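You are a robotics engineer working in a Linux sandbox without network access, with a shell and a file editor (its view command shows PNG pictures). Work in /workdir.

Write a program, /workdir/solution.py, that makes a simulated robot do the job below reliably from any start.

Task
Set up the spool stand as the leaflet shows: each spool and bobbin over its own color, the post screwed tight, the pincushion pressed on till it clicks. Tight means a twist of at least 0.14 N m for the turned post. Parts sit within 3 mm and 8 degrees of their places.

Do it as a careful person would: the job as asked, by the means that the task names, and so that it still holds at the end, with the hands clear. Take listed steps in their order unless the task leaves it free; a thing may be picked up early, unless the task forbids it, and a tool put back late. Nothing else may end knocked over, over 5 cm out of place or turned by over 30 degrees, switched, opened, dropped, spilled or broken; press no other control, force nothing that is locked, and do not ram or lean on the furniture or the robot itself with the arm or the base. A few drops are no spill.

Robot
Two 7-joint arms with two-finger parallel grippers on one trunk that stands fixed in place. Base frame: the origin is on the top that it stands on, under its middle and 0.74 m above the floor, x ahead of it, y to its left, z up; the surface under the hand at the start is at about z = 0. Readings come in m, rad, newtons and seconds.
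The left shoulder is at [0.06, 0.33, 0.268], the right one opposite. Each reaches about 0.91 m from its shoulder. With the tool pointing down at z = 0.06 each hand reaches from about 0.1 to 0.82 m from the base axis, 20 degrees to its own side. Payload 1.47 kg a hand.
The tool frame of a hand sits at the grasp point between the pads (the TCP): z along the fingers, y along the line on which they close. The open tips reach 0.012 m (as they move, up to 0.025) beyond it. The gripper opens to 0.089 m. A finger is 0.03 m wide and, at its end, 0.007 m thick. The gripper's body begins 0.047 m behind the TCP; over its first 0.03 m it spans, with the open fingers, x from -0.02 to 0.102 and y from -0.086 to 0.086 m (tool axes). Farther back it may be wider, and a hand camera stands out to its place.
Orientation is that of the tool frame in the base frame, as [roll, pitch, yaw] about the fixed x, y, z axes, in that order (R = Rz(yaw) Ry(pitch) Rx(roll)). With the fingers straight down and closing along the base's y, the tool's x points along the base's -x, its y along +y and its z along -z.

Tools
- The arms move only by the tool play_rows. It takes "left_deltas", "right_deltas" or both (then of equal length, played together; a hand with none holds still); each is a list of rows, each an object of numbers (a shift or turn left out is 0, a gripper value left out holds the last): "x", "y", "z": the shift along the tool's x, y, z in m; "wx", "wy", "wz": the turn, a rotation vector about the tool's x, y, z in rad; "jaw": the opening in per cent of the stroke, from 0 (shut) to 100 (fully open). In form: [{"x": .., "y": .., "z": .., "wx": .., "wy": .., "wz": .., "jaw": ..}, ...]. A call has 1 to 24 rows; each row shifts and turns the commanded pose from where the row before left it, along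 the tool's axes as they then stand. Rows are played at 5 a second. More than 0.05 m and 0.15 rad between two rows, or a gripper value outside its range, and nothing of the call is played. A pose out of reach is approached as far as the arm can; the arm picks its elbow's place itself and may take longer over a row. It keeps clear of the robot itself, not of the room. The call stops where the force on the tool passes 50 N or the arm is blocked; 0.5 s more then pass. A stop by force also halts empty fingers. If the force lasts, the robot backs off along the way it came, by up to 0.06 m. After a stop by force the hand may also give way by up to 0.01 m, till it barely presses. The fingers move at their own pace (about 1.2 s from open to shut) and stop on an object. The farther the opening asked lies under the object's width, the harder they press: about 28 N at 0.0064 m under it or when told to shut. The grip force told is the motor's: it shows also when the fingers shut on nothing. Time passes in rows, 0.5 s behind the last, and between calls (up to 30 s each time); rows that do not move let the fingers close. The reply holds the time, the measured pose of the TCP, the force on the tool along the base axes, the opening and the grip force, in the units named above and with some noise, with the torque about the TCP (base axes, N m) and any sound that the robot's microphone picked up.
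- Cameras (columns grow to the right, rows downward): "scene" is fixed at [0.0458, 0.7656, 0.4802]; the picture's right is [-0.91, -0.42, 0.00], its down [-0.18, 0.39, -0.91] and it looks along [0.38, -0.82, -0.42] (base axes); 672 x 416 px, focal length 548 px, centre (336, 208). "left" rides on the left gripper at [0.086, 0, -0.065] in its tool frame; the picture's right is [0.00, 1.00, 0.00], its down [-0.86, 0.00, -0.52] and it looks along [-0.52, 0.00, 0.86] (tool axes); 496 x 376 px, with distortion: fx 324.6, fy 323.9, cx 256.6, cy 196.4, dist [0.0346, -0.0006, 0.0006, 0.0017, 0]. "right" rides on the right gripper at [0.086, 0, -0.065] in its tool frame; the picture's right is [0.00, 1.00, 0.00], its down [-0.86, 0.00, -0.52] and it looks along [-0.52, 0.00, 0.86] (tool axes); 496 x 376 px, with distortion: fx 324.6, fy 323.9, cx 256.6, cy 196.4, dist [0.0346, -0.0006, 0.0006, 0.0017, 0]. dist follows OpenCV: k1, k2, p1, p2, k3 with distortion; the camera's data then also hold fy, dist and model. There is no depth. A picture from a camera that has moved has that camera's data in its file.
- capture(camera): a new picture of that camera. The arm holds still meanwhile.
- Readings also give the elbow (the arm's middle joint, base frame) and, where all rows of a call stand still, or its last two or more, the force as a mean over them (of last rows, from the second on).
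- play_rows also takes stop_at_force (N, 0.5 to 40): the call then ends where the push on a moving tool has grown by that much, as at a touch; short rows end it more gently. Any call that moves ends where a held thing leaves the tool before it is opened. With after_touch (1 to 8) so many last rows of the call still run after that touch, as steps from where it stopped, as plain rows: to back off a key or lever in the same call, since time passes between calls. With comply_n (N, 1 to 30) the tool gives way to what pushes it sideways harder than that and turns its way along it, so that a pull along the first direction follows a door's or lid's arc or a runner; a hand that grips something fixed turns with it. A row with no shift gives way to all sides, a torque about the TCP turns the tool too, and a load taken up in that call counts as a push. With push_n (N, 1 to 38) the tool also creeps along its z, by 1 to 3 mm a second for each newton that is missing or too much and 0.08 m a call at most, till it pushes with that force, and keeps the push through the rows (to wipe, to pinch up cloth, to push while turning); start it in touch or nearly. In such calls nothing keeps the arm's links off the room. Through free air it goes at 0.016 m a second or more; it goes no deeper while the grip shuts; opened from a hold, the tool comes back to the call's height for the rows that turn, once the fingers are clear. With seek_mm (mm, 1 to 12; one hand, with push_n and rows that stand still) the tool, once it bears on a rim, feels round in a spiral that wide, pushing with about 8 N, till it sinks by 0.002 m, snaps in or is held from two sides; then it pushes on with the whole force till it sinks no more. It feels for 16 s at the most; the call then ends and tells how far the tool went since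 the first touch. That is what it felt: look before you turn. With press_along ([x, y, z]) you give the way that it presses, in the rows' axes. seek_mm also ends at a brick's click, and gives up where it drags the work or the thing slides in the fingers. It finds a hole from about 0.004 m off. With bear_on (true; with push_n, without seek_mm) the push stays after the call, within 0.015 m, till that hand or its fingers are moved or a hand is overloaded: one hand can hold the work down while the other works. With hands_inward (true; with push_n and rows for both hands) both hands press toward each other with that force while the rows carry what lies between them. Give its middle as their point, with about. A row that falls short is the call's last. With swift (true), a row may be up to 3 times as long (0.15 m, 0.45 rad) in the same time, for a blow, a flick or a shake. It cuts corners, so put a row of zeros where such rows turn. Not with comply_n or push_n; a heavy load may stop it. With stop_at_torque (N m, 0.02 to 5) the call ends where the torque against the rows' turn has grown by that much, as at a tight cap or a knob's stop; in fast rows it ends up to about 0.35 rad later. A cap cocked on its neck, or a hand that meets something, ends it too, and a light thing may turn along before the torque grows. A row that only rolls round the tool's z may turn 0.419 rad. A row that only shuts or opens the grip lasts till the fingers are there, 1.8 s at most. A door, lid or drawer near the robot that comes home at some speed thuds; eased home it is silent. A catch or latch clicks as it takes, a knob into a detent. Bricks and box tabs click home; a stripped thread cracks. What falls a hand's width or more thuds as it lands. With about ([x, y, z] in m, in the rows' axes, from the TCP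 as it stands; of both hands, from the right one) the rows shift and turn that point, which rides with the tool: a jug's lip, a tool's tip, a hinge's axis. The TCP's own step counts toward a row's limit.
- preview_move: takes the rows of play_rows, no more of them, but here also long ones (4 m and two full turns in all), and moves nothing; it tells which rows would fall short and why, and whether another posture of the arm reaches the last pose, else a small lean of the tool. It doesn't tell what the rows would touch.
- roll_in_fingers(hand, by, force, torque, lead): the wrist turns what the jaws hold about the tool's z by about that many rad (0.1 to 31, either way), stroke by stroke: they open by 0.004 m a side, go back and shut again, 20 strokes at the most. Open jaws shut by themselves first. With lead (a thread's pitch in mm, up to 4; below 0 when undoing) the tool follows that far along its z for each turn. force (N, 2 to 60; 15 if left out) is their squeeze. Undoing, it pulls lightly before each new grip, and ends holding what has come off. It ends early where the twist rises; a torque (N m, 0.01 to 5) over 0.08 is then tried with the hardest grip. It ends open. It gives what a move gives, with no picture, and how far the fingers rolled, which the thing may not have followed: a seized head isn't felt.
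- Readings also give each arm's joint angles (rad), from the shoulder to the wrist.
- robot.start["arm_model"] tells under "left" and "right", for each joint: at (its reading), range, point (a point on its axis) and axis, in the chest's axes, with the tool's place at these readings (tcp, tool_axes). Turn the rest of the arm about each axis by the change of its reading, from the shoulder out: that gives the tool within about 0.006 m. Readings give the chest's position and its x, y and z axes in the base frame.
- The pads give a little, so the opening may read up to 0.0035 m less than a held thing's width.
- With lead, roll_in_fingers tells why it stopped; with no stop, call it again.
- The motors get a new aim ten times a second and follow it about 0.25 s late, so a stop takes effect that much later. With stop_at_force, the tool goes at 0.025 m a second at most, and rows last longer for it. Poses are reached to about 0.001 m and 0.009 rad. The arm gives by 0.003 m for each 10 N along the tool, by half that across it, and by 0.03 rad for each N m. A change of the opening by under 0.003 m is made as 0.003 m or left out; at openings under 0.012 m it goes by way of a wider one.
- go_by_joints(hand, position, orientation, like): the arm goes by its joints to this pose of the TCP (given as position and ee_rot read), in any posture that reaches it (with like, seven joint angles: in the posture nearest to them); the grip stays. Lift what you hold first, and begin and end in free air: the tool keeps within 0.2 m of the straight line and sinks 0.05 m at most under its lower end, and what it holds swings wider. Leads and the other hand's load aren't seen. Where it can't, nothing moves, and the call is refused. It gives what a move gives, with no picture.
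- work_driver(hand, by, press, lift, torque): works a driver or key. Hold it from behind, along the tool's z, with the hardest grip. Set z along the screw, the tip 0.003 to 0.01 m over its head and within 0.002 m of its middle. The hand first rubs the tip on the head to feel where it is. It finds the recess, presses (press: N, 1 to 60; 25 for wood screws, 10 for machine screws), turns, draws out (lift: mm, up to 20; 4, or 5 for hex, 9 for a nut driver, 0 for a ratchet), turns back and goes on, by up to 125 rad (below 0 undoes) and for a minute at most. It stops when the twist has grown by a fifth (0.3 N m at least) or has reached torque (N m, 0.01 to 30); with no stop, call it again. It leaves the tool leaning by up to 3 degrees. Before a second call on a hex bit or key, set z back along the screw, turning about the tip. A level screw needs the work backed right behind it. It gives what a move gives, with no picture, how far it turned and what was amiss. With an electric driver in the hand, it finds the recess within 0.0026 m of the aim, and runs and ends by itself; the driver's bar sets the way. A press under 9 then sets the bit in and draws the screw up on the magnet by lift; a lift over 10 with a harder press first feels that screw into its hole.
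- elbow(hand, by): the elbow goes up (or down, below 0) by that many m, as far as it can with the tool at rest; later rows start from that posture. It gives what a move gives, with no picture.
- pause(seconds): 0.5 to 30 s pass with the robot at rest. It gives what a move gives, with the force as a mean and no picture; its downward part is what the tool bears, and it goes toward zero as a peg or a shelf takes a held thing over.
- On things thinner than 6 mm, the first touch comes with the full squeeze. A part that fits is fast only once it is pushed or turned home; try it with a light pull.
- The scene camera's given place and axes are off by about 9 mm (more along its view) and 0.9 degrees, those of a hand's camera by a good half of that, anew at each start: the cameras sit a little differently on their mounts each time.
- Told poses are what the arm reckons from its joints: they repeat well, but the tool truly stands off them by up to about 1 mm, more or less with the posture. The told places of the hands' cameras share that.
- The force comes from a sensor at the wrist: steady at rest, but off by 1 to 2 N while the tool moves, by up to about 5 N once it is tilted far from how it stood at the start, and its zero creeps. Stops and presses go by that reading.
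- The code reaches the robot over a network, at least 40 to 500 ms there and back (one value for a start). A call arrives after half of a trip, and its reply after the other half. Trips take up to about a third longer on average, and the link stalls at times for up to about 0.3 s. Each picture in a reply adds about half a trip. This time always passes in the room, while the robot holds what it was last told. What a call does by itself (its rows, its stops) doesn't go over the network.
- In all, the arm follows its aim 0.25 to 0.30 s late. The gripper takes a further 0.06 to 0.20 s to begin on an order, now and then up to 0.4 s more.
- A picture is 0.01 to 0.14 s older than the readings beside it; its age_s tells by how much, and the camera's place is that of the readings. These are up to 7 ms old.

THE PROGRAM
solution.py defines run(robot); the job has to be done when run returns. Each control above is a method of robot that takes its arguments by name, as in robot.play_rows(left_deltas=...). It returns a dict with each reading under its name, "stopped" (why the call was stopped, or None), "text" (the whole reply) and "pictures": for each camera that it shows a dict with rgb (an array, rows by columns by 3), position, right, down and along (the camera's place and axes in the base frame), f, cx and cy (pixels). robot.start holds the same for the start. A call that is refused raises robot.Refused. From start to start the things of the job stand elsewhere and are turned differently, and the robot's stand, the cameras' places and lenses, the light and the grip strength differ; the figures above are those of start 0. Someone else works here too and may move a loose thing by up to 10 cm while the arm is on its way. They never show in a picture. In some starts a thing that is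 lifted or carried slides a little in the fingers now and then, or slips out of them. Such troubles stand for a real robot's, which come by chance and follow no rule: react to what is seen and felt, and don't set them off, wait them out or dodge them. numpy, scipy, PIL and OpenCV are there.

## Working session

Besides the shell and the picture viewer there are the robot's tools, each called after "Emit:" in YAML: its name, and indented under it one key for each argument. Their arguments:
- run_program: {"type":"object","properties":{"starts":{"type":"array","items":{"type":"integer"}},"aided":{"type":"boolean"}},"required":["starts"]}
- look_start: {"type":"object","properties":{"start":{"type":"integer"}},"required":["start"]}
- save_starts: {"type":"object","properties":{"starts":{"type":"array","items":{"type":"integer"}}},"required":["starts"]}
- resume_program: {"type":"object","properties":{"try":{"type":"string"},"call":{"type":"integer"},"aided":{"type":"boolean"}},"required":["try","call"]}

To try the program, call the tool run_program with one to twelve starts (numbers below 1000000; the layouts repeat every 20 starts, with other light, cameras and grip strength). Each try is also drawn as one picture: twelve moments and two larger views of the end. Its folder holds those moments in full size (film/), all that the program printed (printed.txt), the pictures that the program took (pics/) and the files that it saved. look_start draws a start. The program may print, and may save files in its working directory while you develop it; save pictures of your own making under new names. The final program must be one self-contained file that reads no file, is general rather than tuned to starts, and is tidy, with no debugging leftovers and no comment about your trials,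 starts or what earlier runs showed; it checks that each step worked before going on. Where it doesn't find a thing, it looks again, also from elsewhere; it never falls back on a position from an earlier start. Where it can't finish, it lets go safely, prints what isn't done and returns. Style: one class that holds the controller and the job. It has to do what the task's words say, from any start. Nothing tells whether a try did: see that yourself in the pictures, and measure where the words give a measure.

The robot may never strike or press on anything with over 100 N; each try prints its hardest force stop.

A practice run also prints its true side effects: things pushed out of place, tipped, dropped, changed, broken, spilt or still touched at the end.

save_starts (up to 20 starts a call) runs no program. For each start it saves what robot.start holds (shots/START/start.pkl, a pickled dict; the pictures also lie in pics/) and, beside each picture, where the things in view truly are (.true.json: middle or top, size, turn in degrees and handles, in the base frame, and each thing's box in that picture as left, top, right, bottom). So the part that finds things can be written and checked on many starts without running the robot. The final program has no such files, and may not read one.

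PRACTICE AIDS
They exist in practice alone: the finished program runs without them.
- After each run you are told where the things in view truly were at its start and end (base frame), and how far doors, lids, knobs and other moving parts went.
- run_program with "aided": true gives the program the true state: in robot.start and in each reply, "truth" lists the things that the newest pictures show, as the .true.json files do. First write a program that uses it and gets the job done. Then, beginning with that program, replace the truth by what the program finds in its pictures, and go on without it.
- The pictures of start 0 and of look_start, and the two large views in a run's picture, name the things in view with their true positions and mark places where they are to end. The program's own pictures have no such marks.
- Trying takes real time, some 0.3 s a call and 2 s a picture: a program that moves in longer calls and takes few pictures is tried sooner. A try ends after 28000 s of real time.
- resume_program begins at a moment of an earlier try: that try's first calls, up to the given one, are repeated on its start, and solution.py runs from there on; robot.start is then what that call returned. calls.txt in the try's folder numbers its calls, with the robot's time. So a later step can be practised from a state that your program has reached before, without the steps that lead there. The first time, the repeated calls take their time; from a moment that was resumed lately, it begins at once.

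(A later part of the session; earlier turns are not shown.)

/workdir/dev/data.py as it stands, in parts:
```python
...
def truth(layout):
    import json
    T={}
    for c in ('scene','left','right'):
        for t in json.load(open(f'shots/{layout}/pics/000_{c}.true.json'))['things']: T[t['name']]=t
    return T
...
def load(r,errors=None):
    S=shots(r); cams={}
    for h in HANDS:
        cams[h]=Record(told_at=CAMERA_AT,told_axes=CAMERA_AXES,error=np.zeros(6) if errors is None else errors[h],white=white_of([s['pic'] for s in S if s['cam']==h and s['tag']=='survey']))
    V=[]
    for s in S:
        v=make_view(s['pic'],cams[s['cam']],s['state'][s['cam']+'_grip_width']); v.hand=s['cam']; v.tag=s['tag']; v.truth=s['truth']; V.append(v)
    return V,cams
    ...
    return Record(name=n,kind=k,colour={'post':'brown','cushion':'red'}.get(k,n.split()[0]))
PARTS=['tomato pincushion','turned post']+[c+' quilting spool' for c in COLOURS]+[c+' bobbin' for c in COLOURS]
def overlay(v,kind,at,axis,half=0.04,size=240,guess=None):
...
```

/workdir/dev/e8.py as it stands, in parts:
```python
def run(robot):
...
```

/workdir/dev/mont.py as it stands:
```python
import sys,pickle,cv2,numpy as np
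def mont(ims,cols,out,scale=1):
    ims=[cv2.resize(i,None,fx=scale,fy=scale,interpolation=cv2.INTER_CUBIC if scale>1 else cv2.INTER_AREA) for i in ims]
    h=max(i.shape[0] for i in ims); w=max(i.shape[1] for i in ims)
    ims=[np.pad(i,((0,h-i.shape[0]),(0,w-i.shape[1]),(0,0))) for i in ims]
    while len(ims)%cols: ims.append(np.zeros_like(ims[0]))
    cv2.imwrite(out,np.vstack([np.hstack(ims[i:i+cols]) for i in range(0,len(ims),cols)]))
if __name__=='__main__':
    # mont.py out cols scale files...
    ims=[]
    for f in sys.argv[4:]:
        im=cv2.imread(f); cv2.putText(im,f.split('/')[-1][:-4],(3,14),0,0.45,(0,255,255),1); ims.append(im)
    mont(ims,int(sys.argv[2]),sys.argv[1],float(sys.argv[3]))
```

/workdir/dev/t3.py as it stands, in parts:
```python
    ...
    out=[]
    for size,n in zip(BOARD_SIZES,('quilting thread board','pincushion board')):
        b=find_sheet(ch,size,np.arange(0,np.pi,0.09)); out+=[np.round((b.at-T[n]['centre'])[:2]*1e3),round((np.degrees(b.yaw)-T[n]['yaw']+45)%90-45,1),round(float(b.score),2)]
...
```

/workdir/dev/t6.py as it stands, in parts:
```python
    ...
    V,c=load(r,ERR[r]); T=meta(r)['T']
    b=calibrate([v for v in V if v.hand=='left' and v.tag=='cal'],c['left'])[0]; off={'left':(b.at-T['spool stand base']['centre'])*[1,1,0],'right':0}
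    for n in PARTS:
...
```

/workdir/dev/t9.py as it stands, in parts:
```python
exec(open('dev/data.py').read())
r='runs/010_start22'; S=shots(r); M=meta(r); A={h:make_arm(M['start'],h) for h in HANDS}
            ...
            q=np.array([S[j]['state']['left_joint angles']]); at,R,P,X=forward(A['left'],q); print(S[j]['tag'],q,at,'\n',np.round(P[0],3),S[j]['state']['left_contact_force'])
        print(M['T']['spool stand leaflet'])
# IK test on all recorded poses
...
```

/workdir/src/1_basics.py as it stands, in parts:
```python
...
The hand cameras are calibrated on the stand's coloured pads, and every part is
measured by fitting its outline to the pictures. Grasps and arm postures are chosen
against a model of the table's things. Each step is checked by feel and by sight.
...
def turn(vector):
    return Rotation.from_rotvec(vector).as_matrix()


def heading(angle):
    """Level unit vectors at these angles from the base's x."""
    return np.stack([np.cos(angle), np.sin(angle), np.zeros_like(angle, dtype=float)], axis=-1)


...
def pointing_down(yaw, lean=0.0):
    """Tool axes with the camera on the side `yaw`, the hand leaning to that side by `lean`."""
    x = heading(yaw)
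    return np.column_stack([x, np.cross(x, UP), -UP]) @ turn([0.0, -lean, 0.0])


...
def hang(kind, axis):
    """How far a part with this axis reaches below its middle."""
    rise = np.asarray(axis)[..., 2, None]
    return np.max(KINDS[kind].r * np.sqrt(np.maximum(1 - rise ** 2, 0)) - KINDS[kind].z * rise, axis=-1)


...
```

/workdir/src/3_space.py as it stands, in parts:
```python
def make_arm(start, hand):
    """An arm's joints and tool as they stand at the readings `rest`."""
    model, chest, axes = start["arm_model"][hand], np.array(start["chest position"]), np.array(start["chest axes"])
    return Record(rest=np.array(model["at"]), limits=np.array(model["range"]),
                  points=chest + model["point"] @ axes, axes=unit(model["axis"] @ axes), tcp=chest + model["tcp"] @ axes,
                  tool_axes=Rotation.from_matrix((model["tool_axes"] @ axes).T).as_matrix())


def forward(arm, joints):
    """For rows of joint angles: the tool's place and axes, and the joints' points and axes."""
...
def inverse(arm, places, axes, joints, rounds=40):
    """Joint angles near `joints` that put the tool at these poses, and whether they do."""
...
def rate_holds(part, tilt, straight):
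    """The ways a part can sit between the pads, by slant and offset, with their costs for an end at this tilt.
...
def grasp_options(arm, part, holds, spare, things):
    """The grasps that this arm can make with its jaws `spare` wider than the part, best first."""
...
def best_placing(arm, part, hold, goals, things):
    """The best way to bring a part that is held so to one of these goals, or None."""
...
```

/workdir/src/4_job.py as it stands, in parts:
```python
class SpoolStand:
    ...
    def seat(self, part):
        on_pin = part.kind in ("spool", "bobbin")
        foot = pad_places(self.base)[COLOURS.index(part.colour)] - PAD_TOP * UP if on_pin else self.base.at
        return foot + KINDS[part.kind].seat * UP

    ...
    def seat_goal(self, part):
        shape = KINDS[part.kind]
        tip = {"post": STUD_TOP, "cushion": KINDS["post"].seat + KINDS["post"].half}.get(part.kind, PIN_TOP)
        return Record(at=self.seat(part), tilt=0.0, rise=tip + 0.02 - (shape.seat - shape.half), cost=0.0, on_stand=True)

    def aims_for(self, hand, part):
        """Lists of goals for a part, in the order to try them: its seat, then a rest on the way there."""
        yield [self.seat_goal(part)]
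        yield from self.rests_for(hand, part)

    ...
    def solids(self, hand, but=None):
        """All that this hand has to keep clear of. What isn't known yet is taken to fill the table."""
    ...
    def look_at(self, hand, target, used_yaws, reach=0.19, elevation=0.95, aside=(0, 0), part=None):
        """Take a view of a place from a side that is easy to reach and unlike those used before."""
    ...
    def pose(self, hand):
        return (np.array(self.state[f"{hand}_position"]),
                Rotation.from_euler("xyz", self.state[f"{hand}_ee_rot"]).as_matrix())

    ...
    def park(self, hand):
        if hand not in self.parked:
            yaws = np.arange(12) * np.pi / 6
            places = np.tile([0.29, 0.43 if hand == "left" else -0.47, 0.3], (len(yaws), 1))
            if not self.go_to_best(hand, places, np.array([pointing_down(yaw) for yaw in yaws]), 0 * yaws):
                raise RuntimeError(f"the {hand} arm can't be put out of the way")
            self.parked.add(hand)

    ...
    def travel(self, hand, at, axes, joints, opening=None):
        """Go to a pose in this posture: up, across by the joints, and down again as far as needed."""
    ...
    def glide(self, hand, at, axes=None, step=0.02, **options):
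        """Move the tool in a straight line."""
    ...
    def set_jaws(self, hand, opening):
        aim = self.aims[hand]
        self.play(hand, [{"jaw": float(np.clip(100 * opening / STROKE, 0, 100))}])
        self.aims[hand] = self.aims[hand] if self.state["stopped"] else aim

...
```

```bash
cd /workdir && cat > dev/p1.py <<'E'
# kinematic dry run of the job on true layouts (no vision)
exec(open('dev/data.py').read())
import traceback
class Fake:
    class Refused(Exception): pass
    def __init__(s,layout):
        s.start=pickle.load(open(f'shots/{layout}/start.pkl','rb')); s.st={k:v for k,v in s.start.items() if k not in('pictures','arm_model')}
        s.arms={h:make_arm(s.start,h) for h in HANDS}; s.n=0; s.width=None
    def put(s,h,q):
        (at,),(ax,),_,_=forward(s.arms[h],q[None]); s.st={**s.st,f'{h}_position':at.tolist(),f'{h}_ee_rot':Rotation.from_matrix(ax).as_euler('xyz').tolist(),f'{h}_joint angles':q.tolist(),'stopped':None,'text':'snap'}
    def go_by_joints(s,hand,position,orientation,like):
        s.n+=1; s.put(hand,np.array(like)); return s.st
    def play_rows(s,left_deltas=None,right_deltas=None,**o):
        s.n+=1; h='left' if left_deltas else 'right'; q=np.array(s.st[f'{h}_joint angles']); (at,),(ax,),_,_=forward(s.arms[h],q[None])
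        for r in left_deltas or right_deltas:
            at=at+ax@[r.get(k,0) for k in 'xyz']; ax=ax@turn([r.get('w'+k,0) for k in 'xyz'])
            (q,),(ok,)=inverse(s.arms[h],at[None],ax[None],q[None],rounds=12)
            if not ok: print('   !! row unreachable',np.round(at,3),np.round(q,2))
            if 'jaw' in r: s.st={**s.st,f'{h}_grip_width':r['jaw']/100*STROKE if r['jaw'] else s.width}
        s.put(h,q); return s.st
class Dry(SpoolStand):
    def survey(s):
        T=truth(s.layout); rng=np.random.default_rng(s.seed)
        b=T['spool stand base']; s.base=Record(at=np.array(b['centre'])*[1,1,0],yaw=rng.uniform(0,6.3),order=1)
        l=T['spool stand leaflet']; yaw=np.radians(l['yaw']+90); s.leaflet=Record(at=np.array(l['centre'])*[1,1,0]-0.0965*heading(yaw),yaw=yaw)
        s.boards=[Record(at=np.array(T[n]['centre'])*[1,1,0],yaw=np.radians(T[n]['yaw']),size=z) for n,z in zip(('quilting thread board','pincushion board'),BOARD_SIZES)]
        for p in s.parts:
            t=T[{'post':'turned post','cushion':'tomato pincushion','spool':p.colour+' quilting spool','bobbin':p.name}[p.kind]]; ti=np.radians(t['tilt']); p.at=np.array(t['centre'])
            az=np.radians(t['yaw']) if p.kind=='post' else rng.uniform(0,6.3)
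            if 10<t['tilt']<60:
                bd=s.boards[0]; loc=(p.at-bd.at)@turn(bd.yaw*UP); k=np.argmax(np.abs(loc[:2])-np.divide(bd.size,2)); az=bd.yaw+k*np.pi/2+(loc[k]<0)*np.pi
            p.axis=np.sin(ti)*heading(az)+np.cos(ti)*UP; p.at[2]=max(p.at[2],hang(p.kind,p.axis)); p.last_seen=p.at; p.tilt0=t['tilt']
    def look(s,h):
        a=s.pose(h)[1]@s.cameras[h].told_axes; return Record(yaw=np.arctan2(-a[1,2],-a[0,2]))
    def measure(s,h,p):
        v=[]
        for _ in range(2): v.append(s.look_at(h,p.at,[x.yaw for x in v],part=p))
        return v
    def pick(s,hand,part,grasp,views):
        s.robot.width=2*KINDS[part.kind].radius
        s.travel(hand,grasp.at+HOVER*UP,grasp.axes,grasp.joints,grasp.opening); s.glide(hand,grasp.at); s.set_jaws(hand,0)
        s.load=Record(hand=hand,part=part,at=grasp.hold.at,axis=grasp.hold.axis); part.last_seen,part.at=part.at,None; s.glide(hand,grasp.at+HOVER*UP)
    def plan(s,hand,part,goals):
        t=time.process_time(); p=super().plan(hand,part,goals)
        if VERB or p is None or p.cost>3.5 or (part.kind in('spool','bobbin') and not p.placing.goal.on_stand):
            print('  ',part.name.ljust(13),hand[0],'tilt %3.0f'%np.degrees(np.arccos(part.axis[2])),'NONE' if p is None else 'cost %.1f+%.1f lean %2.0f->%2.0f open %.0f hold %s %s drop %.0f %s'%(p.grasp.cost,p.placing.cost,np.degrees(np.arccos(-p.grasp.axes[2,2])),np.degrees(np.arccos(-p.placing.axes[2,2])),p.grasp.opening*1e3,np.round(p.grasp.hold.at*1e3,1),np.round(p.grasp.hold.axis,2),p.placing.drop*1e3,'seat' if p.placing.goal.on_stand else 'rest %s %.0f'%(np.round(p.placing.goal.at,2),np.degrees(p.placing.goal.tilt))),'%.1fs'%(time.process_time()-t))
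        return p
    def check_hold(s,v): pass
    def check_base(s,v): return True
    def sits(s,p,v): return True
    def screw_tight(s,*a): s.load=None; a[1].at,a[1].axis=s.seat(a[1]),UP
    def press_on(s,*a): pass
VERB=len(sys.argv)>3
for L in eval(sys.argv[1]):
    r=Fake(L); d=Dry(r); d.layout=L; d.seed=int(sys.argv[2])*100+L; t=time.time(); print('== layout',L)
    try: d.run()
    except Exception: traceback.print_exc()
    print('   calls',r.n,'time %.0f'%(time.time()-t),flush=True)
E
timeout 500 python dev/p1.py [0] 0 v
```

```text
== layout 0
   post          r tilt  94 cost 3.1+0.4 lean 26->68 open 39 hold [28.6  0.   7.2] [ 0.92  0.   -0.38] drop 0 rest [ 0.37 -0.17  0.06] 0 0.7s
   post          r tilt nan cost 0.1+0.0 lean nan-> 0 open 39 hold [ 0.   0.  54.8] [ 0.  0. -1.] drop 0 seat 0.2s
The post is in place.
   red spool     l tilt  90 cost 1.9+0.3 lean 45->45 open 43 hold [-0.   0.  21.7] [-0.71 -0.   -0.71] drop 0 seat 1.4s
The red spool is in place.
   yellow spool  l tilt   0 cost 0.1+0.3 lean  8-> 8 open 43 hold [-0.   0.  21.7] [-0.13 -0.   -0.99] drop 0 seat 2.7s
The yellow spool is in place.
   blue spool    l tilt  90 cost 1.9+0.4 lean 60->30 open 43 hold [-3.   0.  21.7] [-0.5  -0.   -0.87] drop 0 seat 1.5s
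   !! row unreachable [0.423 0.214 0.127] [ 0.27  0.36  0.57  2.93  0.95 -1.26 -0.04]
   !! row unreachable [0.423 0.214 0.143] [ 0.01  0.33  0.86  2.93  1.01 -1.26 -0.14]
The blue spool is in place.
   red bobbin    l tilt  36 cost 2.0+0.4 lean 43-> 8 open 33 hold [12.  0. 22.] [-0.13 -0.   -0.99] drop 0 seat 1.5s
The red bobbin is in place.
   yellow bobbin l tilt   0 cost 1.9+0.5 lean 23->23 open 33 hold [12.  0. 22.] [-0.38 -0.   -0.92] drop 0 seat 1.4s
The yellow bobbin is in place.
   blue bobbin   l tilt  35 cost 2.2+0.8 lean 14->45 open 33 hold [12.  0. 22.] [-0.71 -0.   -0.71] drop 0 seat 1.6s
The blue bobbin is in place.
   pincushion    r tilt   0 cost 0.2+0.1 lean  8-> 8 open 64 hold [ 0.8  0.  16.4] [-0.13 -0.   -0.99] drop 0 rest [ 0.32 -0.18  0.03] 0 2.2s
   pincushion    r tilt   0 cost 0.2+0.1 lean  0-> 0 open 64 hold [ 0.   0.  16.4] [ 0.  0. -1.] drop 0 seat 0.2s
The pincushion is in place.
The spool stand is set up.
   calls 174 time 22/workdir/dev/p1.py:46: RuntimeWarning: invalid value encountered in arccos
  print('  ',part.name.ljust(13),hand[0],'tilt %3.0f'%np.degrees(np.arccos(part.axis[2])),'NONE' if p is None else 'cost %.1f+%.1f lean %2.0f->%2.0f open %.0f hold %s %s drop %.0f %s'%(p.grasp.cost,p.placing.cost,np.degrees(np.arccos(-p.grasp.axes[2,2])),np.degrees(np.arccos(-p.placing.axes[2,2])),p.grasp.opening*1e3,np.round(p.grasp.hold.at*1e3,1),np.round(p.grasp.hold.axis,2),p.placing.drop*1e3,'seat' if p.placing.goal.on_stand else 'rest %s %.0f'%(np.round(p.placing.goal.at,2),np.degrees(p.placing.goal.tilt))),'%.1fs'%(time.process_time()-t))
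```

```bash
cd /workdir && cat > dev/p2.py <<'E'
import sys
sys.argv=['','[]','0','v']
exec(open('dev/p1.py').read())
r=Fake(0); d=Dry(r); d.layout=0; d.seed=0; d.survey(); d.park('left')
for p in d.parts[:-1]: p.at,p.axis,p.done=d.seat(p),UP,True
p=d.parts[-1]; print(p.at,p.axis)
H=rate_holds(p,0,True); print(H.cost)
o=grasp_options(d.arms['right'],p,H,0.013,d.solids('right',p)); print(len(o))
for x in o[:3]: print(x.cost,x.hold, best_placing(d.arms['right'],p,x.hold,[d.seat_goal(p)],d.solids('right',p)))
print(d.plan('right',p,d.aims_for('right',p)))
E
python dev/p2.py
```

```text
[ 0.288 -0.229  0.032] [0. 0. 1.]
[[       inf        inf        inf        inf        inf        inf        inf        inf        inf 1.765      1.08714286 0.58071429 0.25047619 0.09404762 0.09
  0.105      0.12      ]]
0
   pincushion    r tilt   0 cost 0.2+0.1 lean  8-> 8 open 64 hold [ 0.8  0.  16.4] [-0.13 -0.   -0.99] drop 0 rest [ 0.32 -0.18  0.03] 0 2.3s
namespace(grasp=namespace(at=array([ 0.28917957, -0.22831897,  0.04834583]), axes=array([[ 0.85861644,  0.5       , -0.113039  ],
       [ 0.49572243, -0.8660254 , -0.0652631 ],
       [-0.13052619,  0.        , -0.99144486]]), side=1, opening=np.float64(0.064), hold=namespace(at=array([0.00078316, 0.        , 0.01638377]), axis=array([-0.13052619, -0.        , -0.99144486])), cost=np.float64(0.20481171981531998), joints=array([ 0.43319329, -0.49142461, -0.00652109,  2.83405266, -0.01941581,  0.92941636, -0.08339995])), placing=namespace(at=array([ 0.32117957, -0.17931897,  0.04834583]), axes=array([[ 0.85861644,  0.5       , -0.113039  ],
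       [ 0.49572243, -0.8660254 , -0.0652631 ],
       [-0.13052619,  0.        , -0.99144486]]), goal=namespace(at=array([ 0.32 , -0.18 ,  0.032]), tilt=np.float64(0.0), rise=0.05, cost=0.0, on_stand=False), way=array([0., 0., 1.]), drop=0, cost=np.float64(0.0593052484739178), joints=array([ 0.52059999, -0.24919594,  0.00270457,  2.69103191,  0.00086517,  0.83071942, -0.00111899])), cost=np.float64(0.2641169682892378))
```

```bash
cd /workdir && cat >> dev/p2.py <<'E'
MOST_BEND[3]=4
for y in (-0.229,-0.26,-0.3):
  for z in (0.02,0.05,0.11):
    j,ok=inverse(d.arms['right'],np.array([[0.288,y,z]]),pointing_down(0.5)[None],EASY_POSTURE[None]); print(y,z,np.round(j,2),ok)
E
python dev/p2.py | tail -9; grep -h -i "tight fold\|refus" -r runs/*/printed.txt | cut -c1-300 | head; ls runs
```

```text
-0.229 0.02 [[ 0.79 -0.22 -0.47  3.01 -0.3   0.35  0.11]] [False]
-0.229 0.05 [[ 0.52 -0.37 -0.13  3.01 -0.1   0.51 -0.02]] [False]
-0.229 0.11 [[ 0.43 -0.62 -0.01  2.95 -0.01  0.81 -0.08]] [ True]
-0.26 0.02 [[ 1.11 -0.39 -1.07  3.01 -0.84  0.47  0.35]] [ True]
-0.26 0.05 [[ 0.97 -0.57 -0.89  3.01 -0.76  0.66  0.3 ]] [ True]
-0.26 0.11 [[ 0.32 -0.68 -0.03  2.99 -0.02  0.84 -0.19]] [ True]
-0.3 0.02 [[ 1.04 -0.56 -1.25  3.01 -1.06  0.61  0.32]] [ True]
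-0.3 0.05 [[ 0.95 -0.76 -1.1   3.01 -0.98  0.83  0.29]] [ True]
-0.3 0.11 [[ 0.2  -0.73 -0.08  3.01 -0.07  0.86 -0.32]] [False]
refused [0.18 0.15 0.12] [ 0.26 -1.18  0.79  3.05  0.88  1.21 -1.2 ] it found no way there; nothing moved
refused [0.1  0.16 0.12] [ 0.28 -1.92  1.    3.03  1.03  1.96 -2.76] it found no way there; nothing moved
refused [ 0.19 -0.2   0.13] [ 0.1  -1.37  0.76  3.05  0.74  1.42 -2.43] it found no way there; nothing moved
refused [ 0.21 -0.21  0.13] [-0.46 -1.88  0.93  3.03  1.1   1.94 -1.52] it found no way there; nothing moved
refused [0.24 0.22 0.12] [-0.24 -1.28  0.84  3.05  0.94  1.31 -1.25] it found no way there; nothing moved
002_start0
003_start0
004_start0
005_start0
006_start0
007_start0
008_start0
009_start24
009_start28
010_start22
010_start25
010_start26
010_start29
010_start30
010_start31
010_start33
010_start36
010_start38
```

```bash
cd /workdir && df -h . | tail -1; du -sh runs; ls runs/010_start22; ls runs/010_start22/pics | head -8; head -c 1500 runs/008_start0/calls.txt; echo; grep -n -i "snap\|heard" -r runs/008_start0/printed.txt | head -5; cat dev/base.py | head -70
```

```text
/dev/vda        252G  1.9G   80G   3% /
449M	runs
calls.txt
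film
film.png
meta.pkl
pics
printed.txt
shots.pkl
solution.py
000_left.json
000_left.png
000_right.json
000_right.png
000_scene.json
000_scene.png
003_right.json
003_right.png
1 1.4 s go_by_joints
2 3.3 s go_by_joints
3 5.8 s go_by_joints
4 7.5 s play_rows
5 7.5 s capture
6 9.0 s play_rows
7 10.4 s play_rows
8 10.4 s capture
9 12.1 s play_rows
10 12.1 s capture
11 13.6 s play_rows
12 13.7 s capture
13 20.0 s go_by_joints
14 20.0 s capture
15 21.6 s play_rows
16 24.3 s play_rows
17 24.3 s capture
18 25.8 s play_rows
19 25.8 s capture
20 27.1 s play_rows
21 27.1 s capture
22 28.6 s play_rows
23 33.3 s go_by_joints
24 33.3 s capture
25 34.4 s play_rows
26 34.4 s capture
27 36.5 s play_rows
28 36.5 s capture
29 38.2 s play_rows
30 38.2 s capture
31 39.7 s play_rows
32 39.8 s capture
33 41.8 s play_rows
34 41.9 s capture
35 43.1 s play_rows
36 43.2 s capture
37 43.3 s capture
38 46.1 s play_rows
39 47.7 s play_rows
40 113.2 s roll_in_fingers
41 113.2 s capture
42 149.3 s roll_in_fingers
43 151.0 s play_rows
44 153.8 s play_rows
45 155.7 s go_by_joints
46 157.3 s play_rows
47 157.3 s capture
48 160.4 s play_rows
49 161.8 s play_rows
50 161.9 s capture
51 163.5 s play_rows
52 165.9 s go_by_joints
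53 167.2 s play_rows
54 167.2 s capture
55 172.7 s play_rows
56 176.2 s play_rows
57 176.2 s capture
58 177.7 s play_rows
59 179.1 s play_rows
60 179.2 s capture
61 181.8 s go_by_joints
62 182.8 s play_rows
63 182.9 s capture
64 185.9 s play_rows
65 187.6 s play_rows
66 187.6 s capture
67 189.3 s play_rows
68 191.7 s go_by_joints
69 193.2 s play_rows
70 193.2 s capture
71 195.4 s play_rows
72 195.5 s capture
73 202.1 s play_rows
74 202.1 s capture
75 203.4 s play
48:press 241.4 [0.3612, -0.0161, 0.1443] w 0.0512 27.4 F [-6.2, -4.4, 18.2] [-0.2, 0.18, 0.0] | None ['heard: snap']
import numpy as np, pickle, cv2, time
from scipy.spatial.transform import Rotation as Rot
def rpy(r): return Rot.from_euler('xyz', r).as_matrix()
def unit(v):
    v=np.asarray(v,float); return v/np.linalg.norm(v)
def down(yaw, tilt=0.0):
    """tool x (camera side) toward heading yaw; tilt>0 leans the hand toward the camera side"""
    x=np.array([np.cos(yaw),np.sin(yaw),0]); z=np.array([0,0,-1.]); y=np.cross(z,x)
    R=np.column_stack([x,y,z])
    return R@Rot.from_rotvec([0,-tilt,0]).as_matrix()
class X:
    def __init__(s,robot):
        s.r=robot; s.last=robot.start; s.shots=[]
    def pose(s,h):
        return np.array(s.last[h+'_position']), rpy(s.last[h+'_ee_rot'])
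    def rows(s,h,p,R,step=0.04,ang=0.14):
        p0,R0=s.pose(h); p=np.array(p,float)
        w=Rot.from_matrix(R0.T@R).as_rotvec()
        n=int(max(1,np.ceil(np.linalg.norm(p-p0)/step),np.ceil(np.linalg.norm(w)/ang)))
        out=[]
        for i in range(n):
            Ri=R0@Rot.from_rotvec(w*i/n).as_matrix()
            d=Ri.T@(p-p0)/n
            out.append(dict(x=d[0],y=d[1],z=d[2],wx=w[0]/n,wy=w[1]/n,wz=w[2]/n))
        return [{k:float(v) for k,v in r.items()} for r in out]
    def move(s,h,p,R,jaw=None,step=0.04,**k):
        rows=s.rows(h,p,R,step)
        if jaw is not None: rows[0]['jaw']=jaw
        for i in range(0,len(rows),24):
            s.last=s.r.play_rows(**{h+'_deltas':rows[i:i+24]},**k)
        q,Q=s.pose(h)
        print('move',h,np.round(p,3),'err',np.round((q-p)*1e3,1),round(Rot.from_matrix(Q.T@R).magnitude(),4),s.last['stopped'],'t',s.last['time'],np.round(s.last[h+'_joint angles'],2),list(s.last.get('pictures',{})))
    def jaw(s,h,j):
        s.last=s.r.play_rows(**{h+'_deltas':[dict(jaw=j)]})
        print('jaw',h,j,s.last[h+'_grip_width'],s.last[h+'_gripper_force'],s.last['time'])
    def go(s,h,p,R,like=None):
        k={} if like is None else dict(like=[float(a) for a in like])
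        s.last=s.r.go_by_joints(hand=h,position=[float(a) for a in p],orientation=[float(a) for a in Rot.from_matrix(R).as_euler('xyz')],**k)
        q,Q=s.pose(h)
        print('go',h,np.round(p,3),'err',np.round((q-p)*1e3,1),round(Rot.from_matrix(Q.T@R).magnitude(),4),s.last['stopped'],'t',s.last['time'],np.round(s.last[h+'_joint angles'],2))
    def snap(s,h):
        r=s.r.capture(camera=h)
        if h+'_position' in r or 'left_position' in r: s.last=r
        s.shots.append(dict(cam=h,pic=r['pictures'][h],reply={k:v for k,v in r.items() if k!='pictures'}))
        return r
    def aim(s,target,dist,yaw,elev):
        """tool pose whose camera looks at target from heading yaw, elevation elev"""
        R=down(yaw,np.radians(58.96)-elev)
        a=R@np.array([-0.5156,0,0.8568])
        c=np.array(target)-a*dist
        return c-R@np.array([0.086,0,-0.065]),R
    def save(s):
        pickle.dump(s.shots,open('shots.pkl','wb'))
def rodrigues(axis, angle):
    K=np.array([[0,-axis[2],axis[1]],[axis[2],0,-axis[0]],[-axis[1],axis[0],0]])
    return np.eye(3)+np.sin(angle)*K+(1-np.cos(angle))*K@K
class Arm:
    def __init__(s,start,h):
        m=start['arm_model'][h]; c=np.array(start['chest position'])
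        s.q0=np.array(m['at']); s.lim=np.array(m['range']); s.pt=np.array(m['point'])+c
        s.ax=np.array([unit(a) for a in m['axis']]); s.tcp=np.array(m['tcp'])+c
        s.R0=Rot.from_matrix(np.array(m['tool_axes']).T).as_matrix()
    def fk(s,q):
        R=np.eye(3); t=np.zeros(3); P=[];A=[]
        for i in range(7):
            P.append(R@s.pt[i]+t); A.append(R@s.ax[i])
            r=rodrigues(s.ax[i],q[i]-s.q0[i]); t=t+R@(s.pt[i]-r@s.pt[i]); R=R@r
        return R@s.tcp+t,R@s.R0,np.array(P),np.array(A)
    def ik(s,p,R,q,n=100):
        q=np.array(q,float)
```

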